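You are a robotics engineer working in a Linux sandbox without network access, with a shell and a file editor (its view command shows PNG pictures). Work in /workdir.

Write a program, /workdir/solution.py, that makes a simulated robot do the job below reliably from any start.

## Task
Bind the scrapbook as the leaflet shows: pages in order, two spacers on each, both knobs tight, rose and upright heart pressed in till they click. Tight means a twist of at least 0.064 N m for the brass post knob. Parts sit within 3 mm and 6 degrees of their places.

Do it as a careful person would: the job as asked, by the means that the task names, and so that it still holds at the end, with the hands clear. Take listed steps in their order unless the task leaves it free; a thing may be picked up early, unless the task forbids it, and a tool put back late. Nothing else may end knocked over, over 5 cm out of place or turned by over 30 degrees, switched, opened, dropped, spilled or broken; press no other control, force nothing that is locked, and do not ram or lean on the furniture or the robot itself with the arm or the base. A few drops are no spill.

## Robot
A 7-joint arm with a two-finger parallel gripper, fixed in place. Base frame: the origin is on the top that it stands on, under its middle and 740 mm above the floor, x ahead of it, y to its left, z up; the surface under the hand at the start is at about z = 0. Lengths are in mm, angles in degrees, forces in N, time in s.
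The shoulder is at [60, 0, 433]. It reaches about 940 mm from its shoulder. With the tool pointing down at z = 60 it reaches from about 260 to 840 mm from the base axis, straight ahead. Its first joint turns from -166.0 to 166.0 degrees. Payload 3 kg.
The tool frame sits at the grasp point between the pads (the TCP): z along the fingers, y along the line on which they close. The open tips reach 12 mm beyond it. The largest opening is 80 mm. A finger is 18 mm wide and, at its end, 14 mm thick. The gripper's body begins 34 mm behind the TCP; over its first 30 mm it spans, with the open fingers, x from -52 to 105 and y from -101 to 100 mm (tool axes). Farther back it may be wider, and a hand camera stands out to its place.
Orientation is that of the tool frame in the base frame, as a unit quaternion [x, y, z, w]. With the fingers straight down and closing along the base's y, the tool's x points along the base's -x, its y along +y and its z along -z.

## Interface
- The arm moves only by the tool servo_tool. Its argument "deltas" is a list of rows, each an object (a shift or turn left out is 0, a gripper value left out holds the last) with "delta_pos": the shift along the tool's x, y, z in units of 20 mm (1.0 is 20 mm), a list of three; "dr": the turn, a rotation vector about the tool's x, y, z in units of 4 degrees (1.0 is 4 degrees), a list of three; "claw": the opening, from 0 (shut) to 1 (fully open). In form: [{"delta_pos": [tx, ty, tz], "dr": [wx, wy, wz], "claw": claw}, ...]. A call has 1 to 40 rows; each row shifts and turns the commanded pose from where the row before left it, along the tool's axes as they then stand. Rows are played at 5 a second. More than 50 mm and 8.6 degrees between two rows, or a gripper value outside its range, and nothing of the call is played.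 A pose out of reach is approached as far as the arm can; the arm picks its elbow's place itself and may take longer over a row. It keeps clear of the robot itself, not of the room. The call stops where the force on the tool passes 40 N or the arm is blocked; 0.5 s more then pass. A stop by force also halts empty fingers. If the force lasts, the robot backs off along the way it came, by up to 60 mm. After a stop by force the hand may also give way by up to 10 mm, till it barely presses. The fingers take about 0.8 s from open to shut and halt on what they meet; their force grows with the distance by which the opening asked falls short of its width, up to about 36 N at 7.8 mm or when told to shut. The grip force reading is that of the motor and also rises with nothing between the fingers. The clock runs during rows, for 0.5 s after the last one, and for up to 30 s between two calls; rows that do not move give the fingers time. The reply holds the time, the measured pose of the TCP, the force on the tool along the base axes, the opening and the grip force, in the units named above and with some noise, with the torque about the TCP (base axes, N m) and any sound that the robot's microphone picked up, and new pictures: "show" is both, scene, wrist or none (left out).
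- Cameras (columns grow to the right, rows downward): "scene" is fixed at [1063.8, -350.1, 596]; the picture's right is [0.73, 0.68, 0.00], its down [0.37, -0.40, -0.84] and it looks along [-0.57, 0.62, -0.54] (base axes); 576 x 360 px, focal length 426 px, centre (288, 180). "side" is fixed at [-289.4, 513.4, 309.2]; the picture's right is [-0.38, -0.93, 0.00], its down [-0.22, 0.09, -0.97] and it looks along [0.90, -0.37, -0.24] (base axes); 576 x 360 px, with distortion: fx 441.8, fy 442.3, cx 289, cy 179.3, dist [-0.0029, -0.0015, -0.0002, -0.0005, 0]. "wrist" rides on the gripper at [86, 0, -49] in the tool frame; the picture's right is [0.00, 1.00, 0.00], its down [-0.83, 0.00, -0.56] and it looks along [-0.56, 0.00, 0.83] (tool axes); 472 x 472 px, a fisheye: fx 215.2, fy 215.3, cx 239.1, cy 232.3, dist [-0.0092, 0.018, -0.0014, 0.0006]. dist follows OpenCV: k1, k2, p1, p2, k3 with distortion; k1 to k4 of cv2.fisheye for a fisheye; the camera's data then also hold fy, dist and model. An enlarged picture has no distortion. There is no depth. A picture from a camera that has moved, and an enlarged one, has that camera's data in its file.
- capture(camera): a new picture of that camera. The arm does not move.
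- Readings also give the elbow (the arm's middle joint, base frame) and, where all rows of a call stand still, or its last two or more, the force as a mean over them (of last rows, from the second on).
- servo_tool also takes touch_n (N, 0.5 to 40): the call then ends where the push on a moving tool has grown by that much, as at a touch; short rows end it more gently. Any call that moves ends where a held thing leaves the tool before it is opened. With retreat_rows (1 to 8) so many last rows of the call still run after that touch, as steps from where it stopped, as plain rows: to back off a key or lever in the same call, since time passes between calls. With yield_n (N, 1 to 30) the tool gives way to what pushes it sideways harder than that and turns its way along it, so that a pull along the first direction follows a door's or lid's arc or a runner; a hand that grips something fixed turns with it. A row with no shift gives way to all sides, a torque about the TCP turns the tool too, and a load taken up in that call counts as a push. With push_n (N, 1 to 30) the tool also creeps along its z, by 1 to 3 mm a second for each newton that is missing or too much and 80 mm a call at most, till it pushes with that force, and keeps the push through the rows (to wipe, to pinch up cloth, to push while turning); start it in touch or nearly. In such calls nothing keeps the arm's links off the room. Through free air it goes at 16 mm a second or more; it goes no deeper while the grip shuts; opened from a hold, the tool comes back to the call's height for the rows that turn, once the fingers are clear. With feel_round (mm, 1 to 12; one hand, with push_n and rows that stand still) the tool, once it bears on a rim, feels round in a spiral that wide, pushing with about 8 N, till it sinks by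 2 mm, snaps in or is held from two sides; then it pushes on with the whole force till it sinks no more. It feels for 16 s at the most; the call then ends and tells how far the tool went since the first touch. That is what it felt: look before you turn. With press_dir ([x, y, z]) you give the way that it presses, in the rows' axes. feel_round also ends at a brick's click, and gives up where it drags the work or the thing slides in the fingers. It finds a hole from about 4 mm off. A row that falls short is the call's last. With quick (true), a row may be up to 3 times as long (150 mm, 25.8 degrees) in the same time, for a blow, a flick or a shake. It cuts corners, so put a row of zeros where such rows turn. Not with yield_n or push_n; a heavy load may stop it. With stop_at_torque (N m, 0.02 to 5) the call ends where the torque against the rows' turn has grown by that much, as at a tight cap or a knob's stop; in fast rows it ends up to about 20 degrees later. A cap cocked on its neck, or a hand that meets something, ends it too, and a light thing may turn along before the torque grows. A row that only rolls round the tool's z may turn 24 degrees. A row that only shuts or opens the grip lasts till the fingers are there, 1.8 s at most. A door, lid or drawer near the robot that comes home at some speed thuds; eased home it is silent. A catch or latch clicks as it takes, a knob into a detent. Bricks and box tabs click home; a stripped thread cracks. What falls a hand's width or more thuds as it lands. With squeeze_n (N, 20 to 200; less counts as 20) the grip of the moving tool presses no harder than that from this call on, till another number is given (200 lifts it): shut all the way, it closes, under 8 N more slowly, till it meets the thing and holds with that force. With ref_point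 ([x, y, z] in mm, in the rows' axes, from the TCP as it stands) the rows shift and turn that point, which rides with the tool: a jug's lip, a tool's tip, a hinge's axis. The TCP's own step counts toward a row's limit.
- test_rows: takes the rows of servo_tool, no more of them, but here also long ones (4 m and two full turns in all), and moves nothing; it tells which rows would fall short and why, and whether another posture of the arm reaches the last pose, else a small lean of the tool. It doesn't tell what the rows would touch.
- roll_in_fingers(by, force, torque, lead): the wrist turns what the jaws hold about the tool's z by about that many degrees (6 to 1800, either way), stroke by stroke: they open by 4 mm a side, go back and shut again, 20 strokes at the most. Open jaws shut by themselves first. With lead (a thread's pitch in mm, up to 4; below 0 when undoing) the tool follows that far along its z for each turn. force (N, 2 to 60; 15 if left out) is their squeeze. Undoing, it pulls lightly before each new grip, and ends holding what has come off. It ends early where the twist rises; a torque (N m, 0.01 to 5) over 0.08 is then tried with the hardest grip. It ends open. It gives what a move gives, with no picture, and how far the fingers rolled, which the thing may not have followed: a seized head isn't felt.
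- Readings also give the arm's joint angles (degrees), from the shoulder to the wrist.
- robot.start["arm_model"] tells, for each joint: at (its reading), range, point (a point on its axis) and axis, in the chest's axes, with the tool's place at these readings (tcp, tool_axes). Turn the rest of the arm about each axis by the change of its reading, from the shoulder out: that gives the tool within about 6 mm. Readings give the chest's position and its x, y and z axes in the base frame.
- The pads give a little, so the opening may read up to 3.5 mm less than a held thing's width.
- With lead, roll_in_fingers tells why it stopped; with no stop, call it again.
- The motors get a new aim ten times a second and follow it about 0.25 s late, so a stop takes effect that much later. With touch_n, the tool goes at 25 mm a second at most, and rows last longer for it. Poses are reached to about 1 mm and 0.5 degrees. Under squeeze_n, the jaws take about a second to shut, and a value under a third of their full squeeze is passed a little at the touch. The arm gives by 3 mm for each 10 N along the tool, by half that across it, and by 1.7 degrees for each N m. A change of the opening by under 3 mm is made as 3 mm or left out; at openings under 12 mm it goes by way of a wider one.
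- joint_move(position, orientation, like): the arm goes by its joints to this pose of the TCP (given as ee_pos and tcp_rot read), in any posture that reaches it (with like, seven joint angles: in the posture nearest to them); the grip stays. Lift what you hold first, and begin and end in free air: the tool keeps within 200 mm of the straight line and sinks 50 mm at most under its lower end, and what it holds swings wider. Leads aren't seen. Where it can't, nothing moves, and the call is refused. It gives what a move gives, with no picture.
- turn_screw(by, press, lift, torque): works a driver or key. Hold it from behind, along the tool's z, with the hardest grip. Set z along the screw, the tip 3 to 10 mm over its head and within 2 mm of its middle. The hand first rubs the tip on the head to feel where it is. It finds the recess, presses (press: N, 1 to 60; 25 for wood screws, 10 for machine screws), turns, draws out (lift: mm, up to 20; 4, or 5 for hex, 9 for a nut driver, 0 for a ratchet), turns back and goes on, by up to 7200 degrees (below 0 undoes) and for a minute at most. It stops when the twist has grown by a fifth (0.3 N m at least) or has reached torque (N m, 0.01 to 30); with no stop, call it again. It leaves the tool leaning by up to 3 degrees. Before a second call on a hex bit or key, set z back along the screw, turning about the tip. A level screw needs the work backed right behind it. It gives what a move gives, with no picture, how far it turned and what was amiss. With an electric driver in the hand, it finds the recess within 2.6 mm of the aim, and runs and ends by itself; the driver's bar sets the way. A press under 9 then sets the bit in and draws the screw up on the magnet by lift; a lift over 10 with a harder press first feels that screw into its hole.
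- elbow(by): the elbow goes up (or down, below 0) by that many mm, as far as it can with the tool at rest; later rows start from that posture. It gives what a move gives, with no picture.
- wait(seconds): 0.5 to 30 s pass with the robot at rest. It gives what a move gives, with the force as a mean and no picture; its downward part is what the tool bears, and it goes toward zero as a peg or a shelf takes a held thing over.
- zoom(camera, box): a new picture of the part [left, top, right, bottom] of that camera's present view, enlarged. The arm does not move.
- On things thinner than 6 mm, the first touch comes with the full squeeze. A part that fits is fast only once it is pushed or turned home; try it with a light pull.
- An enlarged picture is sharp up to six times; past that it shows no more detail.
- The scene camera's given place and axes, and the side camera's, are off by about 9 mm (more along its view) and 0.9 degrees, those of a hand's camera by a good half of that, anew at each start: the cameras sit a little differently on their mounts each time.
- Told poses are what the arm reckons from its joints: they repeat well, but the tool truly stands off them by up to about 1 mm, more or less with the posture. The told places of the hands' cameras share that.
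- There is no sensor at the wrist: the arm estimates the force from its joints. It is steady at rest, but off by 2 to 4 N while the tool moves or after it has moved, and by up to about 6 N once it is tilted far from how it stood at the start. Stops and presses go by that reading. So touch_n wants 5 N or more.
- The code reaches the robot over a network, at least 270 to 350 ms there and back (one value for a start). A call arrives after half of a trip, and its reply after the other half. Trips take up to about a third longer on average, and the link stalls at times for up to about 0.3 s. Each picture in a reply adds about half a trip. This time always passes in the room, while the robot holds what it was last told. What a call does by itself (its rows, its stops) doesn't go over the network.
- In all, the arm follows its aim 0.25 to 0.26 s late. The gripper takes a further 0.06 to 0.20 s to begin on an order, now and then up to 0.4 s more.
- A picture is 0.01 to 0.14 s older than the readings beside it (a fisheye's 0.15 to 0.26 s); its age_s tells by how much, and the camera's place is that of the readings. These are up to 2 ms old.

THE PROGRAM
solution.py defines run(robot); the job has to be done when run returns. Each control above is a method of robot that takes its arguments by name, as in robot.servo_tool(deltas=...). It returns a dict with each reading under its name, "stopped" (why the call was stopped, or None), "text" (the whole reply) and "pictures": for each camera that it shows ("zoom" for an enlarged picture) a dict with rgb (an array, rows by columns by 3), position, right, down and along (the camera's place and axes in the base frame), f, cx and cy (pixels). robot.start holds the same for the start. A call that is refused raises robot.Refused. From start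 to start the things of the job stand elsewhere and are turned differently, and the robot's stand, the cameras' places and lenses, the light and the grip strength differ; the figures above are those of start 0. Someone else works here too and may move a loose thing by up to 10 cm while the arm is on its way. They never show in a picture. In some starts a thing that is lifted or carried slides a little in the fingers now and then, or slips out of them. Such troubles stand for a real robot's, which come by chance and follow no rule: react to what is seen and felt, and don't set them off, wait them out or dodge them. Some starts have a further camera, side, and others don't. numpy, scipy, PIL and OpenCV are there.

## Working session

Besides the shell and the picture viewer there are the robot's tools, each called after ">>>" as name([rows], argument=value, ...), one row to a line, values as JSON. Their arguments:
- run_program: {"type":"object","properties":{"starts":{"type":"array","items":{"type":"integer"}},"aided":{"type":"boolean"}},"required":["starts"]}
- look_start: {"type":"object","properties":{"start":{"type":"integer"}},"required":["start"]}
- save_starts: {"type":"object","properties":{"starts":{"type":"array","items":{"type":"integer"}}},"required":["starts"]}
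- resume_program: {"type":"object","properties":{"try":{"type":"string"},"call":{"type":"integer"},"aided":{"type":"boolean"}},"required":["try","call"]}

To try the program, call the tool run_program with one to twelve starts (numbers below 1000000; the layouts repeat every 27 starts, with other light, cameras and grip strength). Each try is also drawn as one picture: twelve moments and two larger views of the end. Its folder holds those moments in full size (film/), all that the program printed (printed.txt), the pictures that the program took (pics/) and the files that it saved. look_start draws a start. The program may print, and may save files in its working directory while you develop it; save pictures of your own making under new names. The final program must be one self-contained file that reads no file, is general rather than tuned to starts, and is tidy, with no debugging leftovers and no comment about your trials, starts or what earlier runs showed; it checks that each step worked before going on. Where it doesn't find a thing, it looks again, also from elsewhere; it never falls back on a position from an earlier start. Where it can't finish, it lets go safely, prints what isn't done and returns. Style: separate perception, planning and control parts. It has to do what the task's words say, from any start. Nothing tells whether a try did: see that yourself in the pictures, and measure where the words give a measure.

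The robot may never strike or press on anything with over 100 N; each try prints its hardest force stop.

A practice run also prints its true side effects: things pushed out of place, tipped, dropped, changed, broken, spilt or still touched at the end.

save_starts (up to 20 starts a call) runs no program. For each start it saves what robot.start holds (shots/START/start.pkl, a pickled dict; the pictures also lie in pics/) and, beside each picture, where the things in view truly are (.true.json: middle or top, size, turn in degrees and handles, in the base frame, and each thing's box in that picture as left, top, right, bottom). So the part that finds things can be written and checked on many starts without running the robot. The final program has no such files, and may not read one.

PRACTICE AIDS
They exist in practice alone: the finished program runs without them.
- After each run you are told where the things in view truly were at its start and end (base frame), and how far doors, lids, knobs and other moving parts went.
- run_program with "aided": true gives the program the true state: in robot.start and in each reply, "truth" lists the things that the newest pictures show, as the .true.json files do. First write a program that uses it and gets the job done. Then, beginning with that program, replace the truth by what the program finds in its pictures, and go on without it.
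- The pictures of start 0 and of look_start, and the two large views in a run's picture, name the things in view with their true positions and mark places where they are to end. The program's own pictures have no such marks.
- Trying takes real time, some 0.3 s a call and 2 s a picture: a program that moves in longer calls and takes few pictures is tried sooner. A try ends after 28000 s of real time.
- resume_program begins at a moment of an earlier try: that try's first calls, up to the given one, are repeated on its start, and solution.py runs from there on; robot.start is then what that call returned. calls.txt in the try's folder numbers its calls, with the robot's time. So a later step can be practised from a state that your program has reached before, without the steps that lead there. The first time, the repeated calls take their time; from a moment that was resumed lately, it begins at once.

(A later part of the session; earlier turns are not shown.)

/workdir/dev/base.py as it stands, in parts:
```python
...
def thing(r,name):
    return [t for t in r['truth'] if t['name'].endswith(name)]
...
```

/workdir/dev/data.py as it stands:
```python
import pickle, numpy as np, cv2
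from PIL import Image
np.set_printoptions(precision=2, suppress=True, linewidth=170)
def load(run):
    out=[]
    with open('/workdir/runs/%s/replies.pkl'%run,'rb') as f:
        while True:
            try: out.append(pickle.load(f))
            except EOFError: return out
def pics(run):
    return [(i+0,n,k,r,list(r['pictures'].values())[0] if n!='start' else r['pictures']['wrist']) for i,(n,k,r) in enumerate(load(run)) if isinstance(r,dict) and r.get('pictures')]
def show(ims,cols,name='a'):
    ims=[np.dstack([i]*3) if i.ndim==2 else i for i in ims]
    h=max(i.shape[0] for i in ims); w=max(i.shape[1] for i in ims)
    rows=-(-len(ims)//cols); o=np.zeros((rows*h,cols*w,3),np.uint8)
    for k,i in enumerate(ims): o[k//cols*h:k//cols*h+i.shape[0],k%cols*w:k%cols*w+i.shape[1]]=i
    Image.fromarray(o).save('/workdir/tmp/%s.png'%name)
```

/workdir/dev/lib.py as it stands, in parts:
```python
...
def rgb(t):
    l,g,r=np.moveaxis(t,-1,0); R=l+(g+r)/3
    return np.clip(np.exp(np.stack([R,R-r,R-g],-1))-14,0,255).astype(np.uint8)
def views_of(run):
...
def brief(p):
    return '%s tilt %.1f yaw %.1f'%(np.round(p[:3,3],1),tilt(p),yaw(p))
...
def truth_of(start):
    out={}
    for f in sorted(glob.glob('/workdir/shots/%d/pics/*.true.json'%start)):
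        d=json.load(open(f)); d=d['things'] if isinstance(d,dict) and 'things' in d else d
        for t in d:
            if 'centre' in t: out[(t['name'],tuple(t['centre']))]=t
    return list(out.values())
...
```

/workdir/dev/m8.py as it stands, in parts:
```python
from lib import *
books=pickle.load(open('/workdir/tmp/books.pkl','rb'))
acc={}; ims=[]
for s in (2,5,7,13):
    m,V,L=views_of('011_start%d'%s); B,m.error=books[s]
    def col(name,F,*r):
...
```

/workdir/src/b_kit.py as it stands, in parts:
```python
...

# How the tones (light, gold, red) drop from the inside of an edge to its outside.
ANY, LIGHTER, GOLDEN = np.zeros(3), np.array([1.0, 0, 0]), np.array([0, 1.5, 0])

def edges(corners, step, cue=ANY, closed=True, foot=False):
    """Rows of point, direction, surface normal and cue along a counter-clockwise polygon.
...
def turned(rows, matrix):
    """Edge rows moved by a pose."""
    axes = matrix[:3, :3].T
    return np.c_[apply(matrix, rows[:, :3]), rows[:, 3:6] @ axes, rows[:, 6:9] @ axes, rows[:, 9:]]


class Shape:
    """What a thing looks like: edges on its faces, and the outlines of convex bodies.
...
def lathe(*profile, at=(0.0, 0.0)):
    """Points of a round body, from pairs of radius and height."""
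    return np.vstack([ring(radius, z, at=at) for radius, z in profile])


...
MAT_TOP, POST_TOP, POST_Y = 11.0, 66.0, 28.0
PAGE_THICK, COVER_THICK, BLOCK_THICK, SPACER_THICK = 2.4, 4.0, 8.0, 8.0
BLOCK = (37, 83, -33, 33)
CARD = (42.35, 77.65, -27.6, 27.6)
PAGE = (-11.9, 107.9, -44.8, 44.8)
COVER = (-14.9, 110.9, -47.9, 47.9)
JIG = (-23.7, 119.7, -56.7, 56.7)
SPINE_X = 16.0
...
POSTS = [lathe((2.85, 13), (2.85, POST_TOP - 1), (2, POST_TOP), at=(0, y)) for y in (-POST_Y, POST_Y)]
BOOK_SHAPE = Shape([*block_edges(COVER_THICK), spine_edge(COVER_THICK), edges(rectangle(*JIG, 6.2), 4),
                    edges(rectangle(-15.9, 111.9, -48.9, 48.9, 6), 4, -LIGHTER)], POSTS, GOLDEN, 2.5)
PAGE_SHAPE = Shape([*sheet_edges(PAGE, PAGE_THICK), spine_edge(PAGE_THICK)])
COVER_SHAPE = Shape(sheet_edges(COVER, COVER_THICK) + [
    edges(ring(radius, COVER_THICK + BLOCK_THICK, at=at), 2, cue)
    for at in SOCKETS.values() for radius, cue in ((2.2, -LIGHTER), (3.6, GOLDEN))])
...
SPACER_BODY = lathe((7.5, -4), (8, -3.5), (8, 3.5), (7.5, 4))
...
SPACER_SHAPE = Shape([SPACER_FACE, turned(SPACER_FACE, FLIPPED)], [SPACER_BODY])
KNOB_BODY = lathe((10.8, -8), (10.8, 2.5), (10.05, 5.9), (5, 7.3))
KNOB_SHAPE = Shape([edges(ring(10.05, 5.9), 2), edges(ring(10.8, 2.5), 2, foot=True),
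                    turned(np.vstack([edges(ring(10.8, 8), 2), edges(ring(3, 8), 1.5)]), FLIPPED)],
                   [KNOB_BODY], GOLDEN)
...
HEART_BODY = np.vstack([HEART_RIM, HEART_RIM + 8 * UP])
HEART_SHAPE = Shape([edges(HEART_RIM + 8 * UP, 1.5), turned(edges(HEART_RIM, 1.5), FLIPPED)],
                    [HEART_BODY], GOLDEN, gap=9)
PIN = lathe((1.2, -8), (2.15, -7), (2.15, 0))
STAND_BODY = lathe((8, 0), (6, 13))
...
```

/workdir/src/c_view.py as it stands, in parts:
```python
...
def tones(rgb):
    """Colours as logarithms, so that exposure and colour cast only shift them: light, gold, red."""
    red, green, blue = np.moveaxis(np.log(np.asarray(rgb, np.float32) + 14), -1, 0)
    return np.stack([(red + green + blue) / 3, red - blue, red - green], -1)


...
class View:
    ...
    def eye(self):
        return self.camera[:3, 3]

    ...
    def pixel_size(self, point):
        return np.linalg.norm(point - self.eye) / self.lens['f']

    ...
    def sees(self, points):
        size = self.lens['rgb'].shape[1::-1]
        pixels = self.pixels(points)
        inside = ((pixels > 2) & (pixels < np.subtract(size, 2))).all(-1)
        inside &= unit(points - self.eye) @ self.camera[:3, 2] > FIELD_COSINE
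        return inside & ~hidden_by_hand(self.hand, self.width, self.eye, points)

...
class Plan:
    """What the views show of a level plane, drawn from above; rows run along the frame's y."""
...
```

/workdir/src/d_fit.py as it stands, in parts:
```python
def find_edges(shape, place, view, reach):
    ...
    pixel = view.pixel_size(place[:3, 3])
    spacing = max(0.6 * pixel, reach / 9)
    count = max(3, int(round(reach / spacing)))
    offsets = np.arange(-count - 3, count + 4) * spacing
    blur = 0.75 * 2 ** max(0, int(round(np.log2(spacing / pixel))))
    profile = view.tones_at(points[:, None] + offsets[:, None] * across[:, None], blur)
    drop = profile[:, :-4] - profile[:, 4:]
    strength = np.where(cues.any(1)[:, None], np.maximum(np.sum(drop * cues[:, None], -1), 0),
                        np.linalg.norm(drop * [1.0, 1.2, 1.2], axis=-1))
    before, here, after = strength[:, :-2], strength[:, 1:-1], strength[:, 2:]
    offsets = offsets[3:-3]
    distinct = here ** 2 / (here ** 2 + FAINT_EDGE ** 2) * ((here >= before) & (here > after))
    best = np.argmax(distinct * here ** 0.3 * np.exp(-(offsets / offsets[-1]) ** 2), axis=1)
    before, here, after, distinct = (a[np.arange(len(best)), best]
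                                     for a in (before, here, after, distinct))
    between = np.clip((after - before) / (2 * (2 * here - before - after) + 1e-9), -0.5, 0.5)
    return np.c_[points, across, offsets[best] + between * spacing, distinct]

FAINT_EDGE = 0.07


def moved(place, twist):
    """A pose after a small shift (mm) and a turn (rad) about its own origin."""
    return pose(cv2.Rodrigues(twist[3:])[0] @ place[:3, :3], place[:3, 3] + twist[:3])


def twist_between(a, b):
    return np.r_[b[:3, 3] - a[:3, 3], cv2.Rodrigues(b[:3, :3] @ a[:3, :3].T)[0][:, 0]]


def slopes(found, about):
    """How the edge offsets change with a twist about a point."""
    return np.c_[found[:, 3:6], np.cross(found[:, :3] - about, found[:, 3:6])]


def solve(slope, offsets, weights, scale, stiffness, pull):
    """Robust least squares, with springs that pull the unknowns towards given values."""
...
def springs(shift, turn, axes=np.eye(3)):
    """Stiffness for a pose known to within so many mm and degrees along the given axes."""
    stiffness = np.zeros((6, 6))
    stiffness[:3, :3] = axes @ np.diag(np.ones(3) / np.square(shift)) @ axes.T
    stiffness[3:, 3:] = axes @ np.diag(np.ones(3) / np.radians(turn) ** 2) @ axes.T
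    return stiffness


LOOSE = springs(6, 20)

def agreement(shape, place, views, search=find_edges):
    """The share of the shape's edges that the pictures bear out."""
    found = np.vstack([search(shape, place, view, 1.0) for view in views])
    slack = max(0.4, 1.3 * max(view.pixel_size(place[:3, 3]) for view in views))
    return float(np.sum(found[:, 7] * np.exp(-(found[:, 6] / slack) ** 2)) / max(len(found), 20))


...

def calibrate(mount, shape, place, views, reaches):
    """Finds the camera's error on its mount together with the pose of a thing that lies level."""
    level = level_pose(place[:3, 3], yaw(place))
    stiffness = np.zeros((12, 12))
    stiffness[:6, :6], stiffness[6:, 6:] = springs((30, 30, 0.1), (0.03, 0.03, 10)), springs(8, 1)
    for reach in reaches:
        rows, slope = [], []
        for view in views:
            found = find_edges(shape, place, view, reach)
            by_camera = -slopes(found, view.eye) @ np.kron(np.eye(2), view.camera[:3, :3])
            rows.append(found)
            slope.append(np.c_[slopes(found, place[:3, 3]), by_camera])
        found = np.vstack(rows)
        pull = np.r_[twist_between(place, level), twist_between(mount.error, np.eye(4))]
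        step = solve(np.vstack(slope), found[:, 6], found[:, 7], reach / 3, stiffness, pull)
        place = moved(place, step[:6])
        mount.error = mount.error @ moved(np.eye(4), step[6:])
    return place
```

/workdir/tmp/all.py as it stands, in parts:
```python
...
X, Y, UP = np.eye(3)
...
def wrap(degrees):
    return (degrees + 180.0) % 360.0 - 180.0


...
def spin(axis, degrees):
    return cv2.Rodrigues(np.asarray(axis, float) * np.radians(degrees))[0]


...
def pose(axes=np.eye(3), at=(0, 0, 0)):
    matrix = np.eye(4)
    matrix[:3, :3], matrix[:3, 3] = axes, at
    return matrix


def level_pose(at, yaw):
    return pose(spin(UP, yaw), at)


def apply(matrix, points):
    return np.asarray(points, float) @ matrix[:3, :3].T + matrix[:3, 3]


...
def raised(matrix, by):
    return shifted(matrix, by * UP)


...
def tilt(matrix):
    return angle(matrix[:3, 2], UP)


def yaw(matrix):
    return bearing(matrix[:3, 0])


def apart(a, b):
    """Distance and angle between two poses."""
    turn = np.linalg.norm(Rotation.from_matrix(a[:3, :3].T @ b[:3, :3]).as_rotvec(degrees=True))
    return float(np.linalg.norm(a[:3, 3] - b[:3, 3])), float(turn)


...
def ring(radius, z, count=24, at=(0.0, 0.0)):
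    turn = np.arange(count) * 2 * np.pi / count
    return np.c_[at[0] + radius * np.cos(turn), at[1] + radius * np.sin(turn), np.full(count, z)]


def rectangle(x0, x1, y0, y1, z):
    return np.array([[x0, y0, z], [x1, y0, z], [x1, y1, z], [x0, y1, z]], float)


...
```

View /workdir/tmp/a.png

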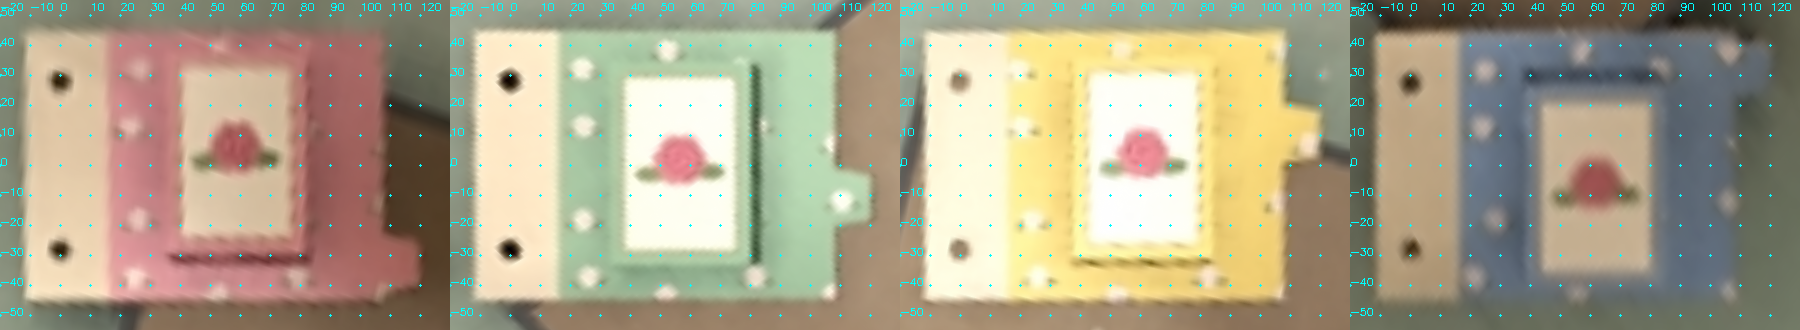

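```bash
cd /workdir && python - <<'EOF'
s=open('src/c_view.py').read()
s=s.replace('''    """Colours as logarithms, so that exposure and colour cast only shift them: light, gold, red."""''','''    """Light, yellow and red as logarithms, so that exposure and colour cast only shift them."""''')
s=s.replace("red - blue, red - green]","green - blue, red - green]")
s+='''
    def shadow(self, solids, eye, grow):
        """The cells that convex solids hide from the eye."""
        hidden = np.zeros(self.seen.shape, np.uint8)
        for solid in solids:
            drop = np.maximum(eye[2] - solid[:, 2:], 5)
            cast = eye + (solid - eye) * (eye[2] - self.frame[2, 3]) / drop
            cv2.fillConvexPoly(hidden, cv2.convexHull(np.int32(np.round(self.cells(cast)))), 1)
        return cv2.dilate(hidden, disc(grow / self.step)) > 0


def disc(radius):
    size = 2 * int(round(radius)) + 1
    return cv2.getStructuringElement(cv2.MORPH_ELLIPSE, (size, size))
'''
open('src/c_view.py','w').write(s)
s=open('src/b_kit.py').read()
s=s.replace("(light, gold, red)","(light, yellow, red)").replace("np.array([0, 1.5, 0])","np.array([0, 1.8, 0.7])")
s+='''STANDS = [pose(at=(176, y, 0)) for y in (80, 145)]
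ROSE_BODY = lathe((6, 0), (17.5, 6), (17, 11), (7, 15))
MAT = (-291.5, 387.5, -84.5, 185.5)

# The leaflet's frame lies on the table, in the middle of the line where its face would meet it.
LEAFLET_LEAN = pose(spin(X, 60))
LEAFLET_FACE = apply(LEAFLET_LEAN, rectangle(-210, 210, 4, 301, 0))
LEAFLET_SHAPE = Shape([turned(edges([[-210, 150, 0], [-210, 4, 0], [210, 4, 0], [210, 150, 0]], 6,
                                    closed=False), LEAFLET_LEAN)])
ROBOT_STAND = rectangle(-250, 150, -131, 220, 101)

# Colours, to draw what a thing looks like from above.
BROWN, TEAL, WOOD, TAN = (150, 125, 108), (150, 172, 160), (235, 190, 150), (215, 182, 145)
BEIGE, CREAM, WHITE, PRINT = (240, 222, 195), (235, 220, 195), (250, 244, 230), (220, 120, 135)
CARD_PATCHES = [(rectangle(*CARD, 0), WHITE), (ring(8, 0, at=(60, 1)), PRINT)]
BOOK_PATCHES = [(rectangle(-120, 220, -130, 190, 0), TEAL), (rectangle(-120, 220, *MAT[2:], 0), BROWN),
                (rectangle(*JIG, 0), WOOD), (rectangle(*COVER, 0), TAN),
                (rectangle(COVER[0], SPINE_X, *COVER[2:], 0), BEIGE), *CARD_PATCHES]


class Kind:
    """A kind of part: how it looks, how much room it takes and how it may lie."""

    def __init__(self, name, shape, solids, middle, cue=None, patches=None, leans=(), thick=0.0):
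        self.name, self.shape, self.solids = name, shape, solids
        self.middle = np.array(middle, float)  # the point to hold it by
        self.cue = cue  # which tone gives a small part away
        self.patches = patches  # how a sheet looks from above
        self.leans = leans  # how a small part may rest, as pairs of tilt and direction
        self.thick = thick  # of a sheet
        self.points = np.vstack(solids)
        self.radius = np.linalg.norm(self.points - self.middle, axis=1).max()


def slab(outline, bottom, top):
    return np.vstack([rectangle(*outline, bottom), rectangle(*outline, top)])


def sheet(name, shape, outlines, thick, patches):
    solids = [slab(outline, 0, thick) for outline in outlines]
    return Kind(name, shape, [slab(BLOCK, thick, thick + BLOCK_THICK), *solids],
                (60, 0, thick + BLOCK_THICK / 2), patches=patches, thick=thick)


def page(colour_name, colour, tab_y):
    tab = (PAGE[1], 120, tab_y - 10, tab_y + 10)
    return sheet(colour_name + ' page', PAGE_SHAPE, [PAGE, tab], PAGE_THICK,
                 [(rectangle(*PAGE, 0), colour), (rectangle(*tab, 0), colour),
                  (rectangle(PAGE[0], SPINE_X, *PAGE[2:], 0), BEIGE), *CARD_PATCHES])


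PAGES = [page('pink', (235, 140, 160), -33), page('green', (160, 205, 170), -11),
         page('yellow', (250, 218, 120), 11), page('blue', (125, 160, 215), 33)]
FRONT_COVER = sheet('front cover', COVER_SHAPE, [COVER], COVER_THICK,
                    [(rectangle(-24, 120, -57, 57, 0), BROWN), (rectangle(*COVER, 0), CREAM),
                     (rectangle(*BLOCK, 0), WHITE)])
SPACER = Kind('spacer', SPACER_SHAPE, [SPACER_BODY], (0, 0, 0), 'light',
              leans=[(0, 0), (30, 0), (58, 0), (90, 0)])
KNOB = Kind('knob', KNOB_SHAPE, [KNOB_BODY], (0, 0, -2), 'yellow',
            leans=[(0, 0), (35, 0), (90, 0), (135, 0), (180, 0)])
HEART = Kind('heart', HEART_SHAPE, [HEART_BODY, PIN], (0, 0, 4), 'yellow',
             leans=[(41, 90), (0, 0), (180, 0), (44, -40), (44, 220), (38, 20), (38, 160),
                    (90, 90), (90, -40), (90, 220)])
ROSE = Kind('rose', Shape([], [ROSE_BODY]), [ROSE_BODY, PIN], (0, 0, 7), 'red',
            leans=[(0, 0), (30, 0), (30, 120), (30, 240), (150, 0)])
'''
open('src/b_kit.py','w').write(s)
s=open('dev/lib.py').read()
s=s.replace("R=l+(g+r)/3\n    return np.clip(np.exp(np.stack([R,R-r,R-g],-1))","R=l+(g+2*r)/3\n    return np.clip(np.exp(np.stack([R,R-r,R-r-g],-1))")
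open('dev/lib.py','w').write(s)
s=open('src/d_fit.py').read()
s=s.replace("drop * [1.0, 1.2, 1.2]","drop * [1.0, 1.5, 1.5]")
open('src/d_fit.py','w').write(s)
EOF
cat > src/e_find.py <<'EOF'


def match_patches(plan, patches, count, barred=None):
    """The level poses at which coloured patches fit a plan best, best first, with their scores."""
    middle = patches[0][0].mean(0)
    half = int(np.linalg.norm(patches[0][0] - middle, axis=1).max() / plan.step) + 1
    emphasis = np.float32([1, 3, 3])
    picture = cv2.copyMakeBorder(plan.tones * emphasis, *[half] * 4, cv2.BORDER_REPLICATE)
    picture -= picture.mean((0, 1))
    picture += np.random.default_rng(0).normal(0, 0.03, picture.shape).astype(np.float32)
    found = []
    for turn in range(0, 360, 12):
        drawing, mask = np.zeros((2, 2 * half + 1, 2 * half + 1, 3), np.float32)
        for corners, colour in patches:
            cells = np.int32(((corners - middle) @ spin(UP, turn).T)[:, :2] / plan.step * 8 + half * 8)
            cv2.fillConvexPoly(drawing, cells, (tones(colour) * emphasis).tolist(), shift=3)
            cv2.fillConvexPoly(mask, cells, (1, 1, 1), shift=3)
        scores = np.nan_to_num(cv2.matchTemplate(picture, drawing, cv2.TM_CCOEFF_NORMED, mask=mask))
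        scores[~plan.seen if barred is None else barred | ~plan.seen] = -1
        row, column = np.unravel_index(np.argmax(scores), scores.shape)
        centred = level_pose(plan.point(column, row), yaw(plan.frame) + turn)
        found.append((float(scores[row, column]), centred @ pose(at=-middle)))
    return sorted(found, key=lambda match: -match[0])[:count]


LEVEL = springs((20, 20, 2), (0.5, 0.5, 15))


def find_book(views):
    """The book's rough pose in wide views from high up, and how well it fits."""
    plan = Plan(views, pose(at=(0, 0, MAT_TOP + 4)), (-100, 1000), (-850, 850), 5)
    score, place = match_patches(plan, BOOK_PATCHES, 1)[0]
    return raised(place, -4), score


def sharpen_book(book, view):
    """The book's pose from a nearer view, given a rough one."""
    plan = Plan([view], raised(book, 6), (-130, 230), (-160, 160), 2.5)
    patches = [(rectangle(-40, 136, -72, 72, 0), BROWN), *BOOK_PATCHES[2:]]
    starts = [raised(place, -6) for _, place in match_patches(plan, patches, 4)]
    places = [fit(BOOK_SHAPE, start, [view], (7, 6, 5, 4, 3, 2, 2), springs((20, 20, 15), (1, 1, 15)),
                  start) for start in starts]
    return max(places, key=lambda place: agreement(BOOK_SHAPE, place, [view]))


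def find_leaflet(book, views):
    """The leaflet stands behind the mat; this finds just where."""
    starts = [book @ pose(at=(48 + x, y, -MAT_TOP)) for x in (-14, 0, 14) for y in range(190, 260, 8)]
    places = [fit(LEAFLET_SHAPE, start, views, (10, 6, 4, 2), springs((20, 20, 0.1), (0.1, 0.1, 3)), start)
              for start in starts]
    return max(places, key=lambda place: agreement(LEAFLET_SHAPE, place, views))


class Thing:
    """A loose part. A rough one was only spotted from afar, and may be of a like kind."""

    def __init__(self, kind, place, rough=False):
        self.kind, self.place, self.rough = kind, place, rough
        self.misses = 0

    @property
    def middle(self):
        return apply(self.place, self.kind.middle)

    @property
    def solids(self):
        return [apply(self.place, solid) for solid in self.kind.solids]


def nearest_views(views, point, count):
    seeing = [view for view in views if view.sees(point[None])[0]]
    return sorted(seeing, key=lambda view: view.pixel_size(point))[:count]


def find_sheet(kind, plan, views, barred):
    """A page or the cover: first by its colours, then by its edges."""
    best, best_score = None, 0.4
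    for likeness, start in match_patches(plan, kind.patches, 4, barred):
        if likeness < 0.5:
            break
        near = nearest_views(views, apply(start, kind.middle), 2)
        for drop in (4, 12):
            place = fit(kind.shape, raised(start, -drop), near, (8, 6, 5, 4, 3, 2, 2), springs(8, 4))
            score = agreement(kind.shape, place, near)
            if score > best_score:
                best, best_score = Thing(kind, place), score
    return best


CUES = {'red': ((0, 0, 1), 15, 0.3), 'yellow': ((0, 1, 0), 9, 0.15), 'light': ((1, 1 / 3, 2 / 3), 8, 0.15)}


def spot_small_parts(plan, eye, solids, stands):
    """Cue, place and strength of each small blob that stands out from the mat or the table."""
    spots = []
    hidden = plan.shadow(solids, eye, 2.5) | ~plan.seen
    behind_stands = plan.shadow(stands, eye, 1.5)
    for cue, (blend, radius, threshold) in CUES.items():
        tone = plan.tones @ np.float32(blend)
        free = np.float32(~hidden if cue == 'red' else ~hidden & ~behind_stands)
        around = (cv2.GaussianBlur(layer, (0, 0), 14 / plan.step) for layer in (tone * free, free))
        tone = np.where(free, tone, np.divide(next(around), next(around) + 1e-6)).astype(np.float32)
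        tone = cv2.GaussianBlur(tone, (0, 0), 1 / plan.step)
        rise = cv2.morphologyEx(tone, cv2.MORPH_TOPHAT, disc(1.7 * radius / plan.step)) * free
        kernel = np.float32(disc(radius / plan.step))
        strength = cv2.filter2D(np.minimum(rise, 3 * threshold), -1, kernel / kernel.sum())
        strength = cv2.GaussianBlur(strength, (0, 0), 2 / plan.step) / threshold
        peaks = (strength > 1) & (strength == cv2.dilate(strength, disc(1.2 * radius / plan.step)))
        for row, column in np.argwhere(peaks):
            point = plan.point(column, row)
            if all(np.linalg.norm(point - other) > CUES[name][1] + 3 for name, other, _ in spots):
                spots.append((cue, point, float(strength[row, column])))
    return spots


def resting_poses(kind, eye, point, floors):
    """Ways in which a small part could lie on one of the floors, behind a spot seen from the eye."""
    for lean, towards in kind.leans:
        tipped = spin(spin(UP, towards) @ Y, lean)
        alike = kind in (SPACER, KNOB) and lean % 180 == 0
        for turn in (0,) if alike else range(0, 360, 30):
            axes = spin(UP, turn) @ tipped
            for floor in floors:
                height = floor - ((kind.points - kind.middle) @ axes[2]).min()
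                middle = eye + (point - eye) * (eye[2] - height) / (eye[2] - point[2])
                yield pose(axes, middle - axes @ kind.middle)


def recognise(kinds, views, point, floors):
    """Which of the kinds lies at a spot of the first view, and how; with the share of edges seen."""
    tries = []
    for kind in kinds:
        for start in resting_poses(kind, views[0].eye, point, floors):
            place = fit(kind.shape, start, views, (4, 3, 2))
            tries.append((agreement(kind.shape, place, views, 1.0), kind, place))
    tries.sort(key=lambda one: -one[0])
    things = [Thing(kind, fit(kind.shape, place, views, (2, 1.5, 1, 1, 0.6, 0.6)))
              for _, kind, place in tries[:8]]
    scores = [agreement(thing.kind.shape, thing.place, views) for thing in things]
    return things[np.argmax(scores)], max(scores)
EOF
python - <<'EOF'
s=open('/workdir/src/d_fit.py').read()
a=s.index('def agreement'); b=s.index('def calibrate')
s=s[:a]+'''def evidence(shape, place, view, reach):
    return (find_petal_tips if shape is ROSE.shape else find_edges)(shape, place, view, reach)


def agreement(shape, place, views, slack=0.4):
    """The share of the shape's edges that the pictures bear out."""
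    hits, count = 0.0, 0
    for view in views:
        near = max(slack, 1.3 * view.pixel_size(place[:3, 3]))
        found = evidence(shape, place, view, 2 * near)
        hits, count = hits + np.sum(found[:, 7] * np.exp(-(found[:, 6] / near) ** 2)), count + len(found)
    return float(hits / max(count, 20))


def fit(shape, place, views, reaches, stiffness=LOOSE, anchor=None):
    """Moves a pose till the shape lies on what the views show; springs tie it to the anchor."""
    for reach in reaches if views else ():
        found = np.vstack([evidence(shape, place, view, reach) for view in views])
        pull = np.zeros(6) if anchor is None else twist_between(place, anchor)
        place = moved(place, solve(slopes(found, place[:3, 3]), found[:, 6], found[:, 7],
                                   reach / 3, stiffness, pull))
    return place


'''+s[b:]
s=s.replace('''FAINT_EDGE = 0.07
''','''FAINT_EDGE = 0.07
find_petal_tips = find_edges
''')
open('/workdir/src/d_fit.py','w').write(s)
EOF
cd dev && cat > t1.py <<'EOF'
from lib import *
import time
books=pickle.load(open('/workdir/tmp/books.pkl','rb'))
ims=[]
for s in books:
    m,V,L=views_of('011_start%d'%s); B,err=books[s]
    t0=time.time(); P,sc=find_book(V[:1]); t1=time.time()
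    near=nearest_views(V[1:],B[:3,3],1)[0]
    Q=sharpen_book(P,near); t2=time.time()
    print(s,'book %.2f'%sc,np.round(apart(P,B),1),np.round(apart(Q,B),1),'%.2f'%agreement(BOOK_SHAPE,Q,[near]),'t %.1f %.1f'%(t1-t0,t2-t1),end=' ')
    m.error=err
    Lf=find_leaflet(B,V[1:]); print('leaflet',brief(np.linalg.inv(B)@Lf),'%.2f'%agreement(LEAFLET_SHAPE,Lf,V[1:]),'t %.1f'%(time.time()-t2))
    plan=Plan(V[1:],raised(B,4),(-480,580),(-300,330),3.5)
    fixed=[apply(B,slab(JIG,0,6)),*[apply(B,p) for p in POSTS],apply(Lf,LEAFLET_FACE),ROBOT_STAND]
    barred=plan.shadow(fixed,B[:3,3]+[0,0,1e5],10)
    T=truth_of(s); things=[]; t0=time.time()
    for k in PAGES+[FRONT_COVER]:
        th=find_sheet(k,plan,V[1:],barred); t=[t for t in T if k.name.split()[0] in t['name']][0]
        if th is None: print('   MISSED',k.name); continue
        things.append(th); c=apply(th.place,[54 if k in PAGES else 48,0,5.2])
        print('   %-12s'%k.name,np.round(c-t['centre'],1),'yaw %.1f tilt %.1f/%d'%(wrap(yaw(th.place)-t['yaw']),tilt(th.place),t['tilt']),'%.2f'%agreement(k.shape,th.place,nearest_views(V[1:],th.middle,2)),[round(a,2) for a,_ in match_patches(plan,k.patches,2,barred)])
    big=Plan(V[1:],raised(B,4),(-400,500),(-260,260),1); im=rgb(big.tones); t0=time.time()
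    for v in V[1:]:
        p=Plan([v],raised(B,4),(-480,580),(-300,330),1.5)
        for cue,pt,st in spot_small_parts(p,v.eye,fixed+[x for t in things for x in t.solids],[apply(B@S,STAND_BODY) for S in STANDS]):
            if nearest_views(V[1:],pt,1)[0] is v:
                c=tuple(big.cells(pt).astype(int)); cv2.circle(im,c,13,{'red':(255,0,0),'yellow':(255,255,0),'light':(0,255,255)}[cue]); 
                im=np.ascontiguousarray(im[::-1]); cv2.putText(im,'%.1f'%st,(c[0]+12,520-c[1]),0,.4,(0,0,0)); im=np.ascontiguousarray(im[::-1])
    ims.append(im[::-1])
print(time.time()-t0)
show(ims,2)
EOF
python t1.py
```

```text
0 book 0.63 [440.3 179.9] [288.9 168.2] 0.04 t 2.2 1.0 leaflet [ 55.3 223.6 -10.9] tilt 0.1 yaw 0.0 0.91 t 0.6
   pink page    [5.  0.4 0.4] yaw 0.2 tilt 0.8/0 0.70 [0.69, 0.67]
   green page   [ 4.4  1.2 -0.4] yaw -0.3 tilt 7.5/8 0.73 [0.77, 0.7]
   yellow page  [4.7 1.2 0.3] yaw -0.6 tilt 0.2/0 0.69 [0.79, 0.76]
   blue page    [ 3.5 -0.3  0.2] yaw 0.3 tilt 0.6/0 0.74 [0.65, 0.65]
   front cover  [ 4.3  1.  -1.1] yaw 0.1 tilt 0.6/0 0.72 [0.7, 0.67]
2 book 0.62 [502.7 176.8] [373.7 168.8] 0.05 t 2.5 1.2 leaflet [ 47.9 216.6 -10.9] tilt 0.1 yaw 0.1 0.92 t 0.6
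   pink page    [ 3.2 -4.6  1. ] yaw 0.2 tilt 0.1/0 0.74 [0.77, 0.66]
   green page   [ 4.1 -4.2 -1.1] yaw 0.4 tilt 0.8/0 0.74 [0.71, 0.71]
   yellow page  [ 4.7 -5.1 -0.1] yaw -0.1 tilt 0.2/0 0.75 [0.79, 0.72]
   blue page    [ 3.7 -4.7 -1.9] yaw 0.1 tilt 7.4/8 0.77 [0.66, 0.66]
   front cover  [ 4.4 -4.8 -0.8] yaw -0.1 tilt 0.8/0 0.75 [0.65, 0.63]
3 book 0.67 [449.7 179.9] [319.  172.5] 0.04 t 1.6 0.9 leaflet [ 48.4 217.1 -10.9] tilt 0.1 yaw -0.1 0.89 t 0.4
   pink page    [-0.7  7.3  2.4] yaw -0.1 tilt 0.6/0 0.73 [0.68, 0.6]
   green page   [-0.5  7.6 -3.2] yaw 0.5 tilt 8.7/8 0.75 [0.74, 0.69]
   yellow page  [-1.5  8.   1.3] yaw -0.4 tilt 0.5/0 0.73 [0.77, 0.74]
   blue page    [-0.1  8.5 -2.4] yaw 0.0 tilt 0.2/0 0.77 [0.78, 0.7]
   front cover  [-2.   8.1 -1.2] yaw -0.1 tilt 0.5/0 0.77 [0.58, 0.54]
5 book 0.63 [502.3 179.9] [351.3 102.7] 0.02 t 1.6 1.0 leaflet [ 51.8 212.3 -10.9] tilt 0.2 yaw 0.0 0.89 t 0.5
   pink page    [-4.1 -1.   2.7] yaw 0.2 tilt 0.5/0 0.76 [0.73, 0.68]
   green page   [-3.5 -0.9 -1.2] yaw 0.2 tilt 0.7/0 0.77 [0.7, 0.7]
   yellow page  [-4.  -1.6  1.7] yaw 0.1 tilt 0.7/0 0.69 [0.8, 0.76]
   blue page    [-4.2 -1.3 -0.9] yaw -0.1 tilt 7.6/8 0.76 [0.8, 0.72]
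   front cover  [-3.2 -1.7 -0.6] yaw -0.3 tilt 1.2/0 0.75 [0.69, 0.67]
6 book 0.63 [581.6 176.8] [328.7 136.3] 0.07 t 1.7 0.8 leaflet [ 47.9 211.4 -10.9] tilt 0.2 yaw -0.2 0.91 t 0.3
   pink page    [ 4.1 -4.  -0.8] yaw 0.1 tilt 0.8/0 0.72 [0.68, 0.6]
   green page   [ 4.8 -5.  -0.1] yaw -0.3 tilt 7.6/7 0.70 [0.79, 0.73]
   yellow page  [ 4.  -4.5 -0.8] yaw -0.2 tilt 0.8/0 0.71 [0.82, 0.73]
   blue page    [ 5.  -4.8  1.1] yaw -0.5 tilt 1.0/0 0.71 [0.75, 0.71]
   front cover  [ 4.1 -4.  -1.5] yaw -0.2 tilt 0.7/0 0.73 [0.57, 0.53]
7 book 0.66 [438.8 180. ] [302.  166.5] 0.02 t 2.0 1.0 leaflet [ 48.  216.5 -10.9] tilt 0.2 yaw 0.1 0.93 t 0.4
   pink page    [ 1.2 -2.4 -0. ] yaw -0.3 tilt 0.2/0 0.73 [0.72, 0.7]
   green page   [ 2.4 -2.1 -1. ] yaw -0.2 tilt 0.4/0 0.73 [0.83, 0.76]
   yellow page  [ 0.7 -2.8 -0.9] yaw 0.0 tilt 0.6/0 0.74 [0.82, 0.73]
   blue page    [ 1.8 -1.8 -0.7] yaw -0.2 tilt 0.5/0 0.74 [0.73, 0.67]
   front cover  [ 1.5 -2.4 -1.4] yaw 0.1 tilt 0.6/0 0.73 [0.61, 0.58]
9 book 0.65 [683.6   0.1] [576.4  15.8] 0.10 t 1.6 0.8 leaflet [ 48.5 215.4 -10.9] tilt 0.1 yaw 0.1 0.88 t 0.3
   pink page    [ 1.  -3.9 -0.6] yaw 0.1 tilt 0.6/0 0.70 [0.81, 0.68]
   green page   [ 0.4 -3.5 -0.8] yaw -0.0 tilt 1.2/0 0.66 [0.75, 0.75]
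   yellow page  [ 1.1 -3.6 -0.6] yaw 0.0 tilt 0.7/0 0.68 [0.82, 0.73]
   blue page    [ 0.4 -3.   0.2] yaw 0.1 tilt 0.8/0 0.69 [0.6, 0.59]
   front cover  [ 0.4 -3.4 -1.1] yaw 0.3 tilt 1.4/0 0.70 [0.77, 0.73]
13 book 0.64 [434.  179.9] [329.5  75.1] 0.05 t 2.0 0.9 leaflet [ 41.6 221.7 -10.9] tilt 0.1 yaw -0.5 0.90 t 0.4
   pink page    [2.8 0.9 1. ] yaw 0.3 tilt 0.3/0 0.75 [0.74, 0.73]
   green page   [ 3.5  0.8 -1.4] yaw -0.3 tilt 8.7/9 0.75 [0.73, 0.67]
   yellow page  [ 2.6  0.8 -0.7] yaw -0.1 tilt 0.5/0 0.73 [0.83, 0.74]
   blue page    [3.6 0.6 0.5] yaw 0.1 tilt 0.1/0 0.75 [0.66, 0.63]
   front cover  [ 4.1 -2.7 -3.6] yaw -3.2 tilt 9.5/0 0.45 [0.56, 0.55]
1.1893422603607178
```

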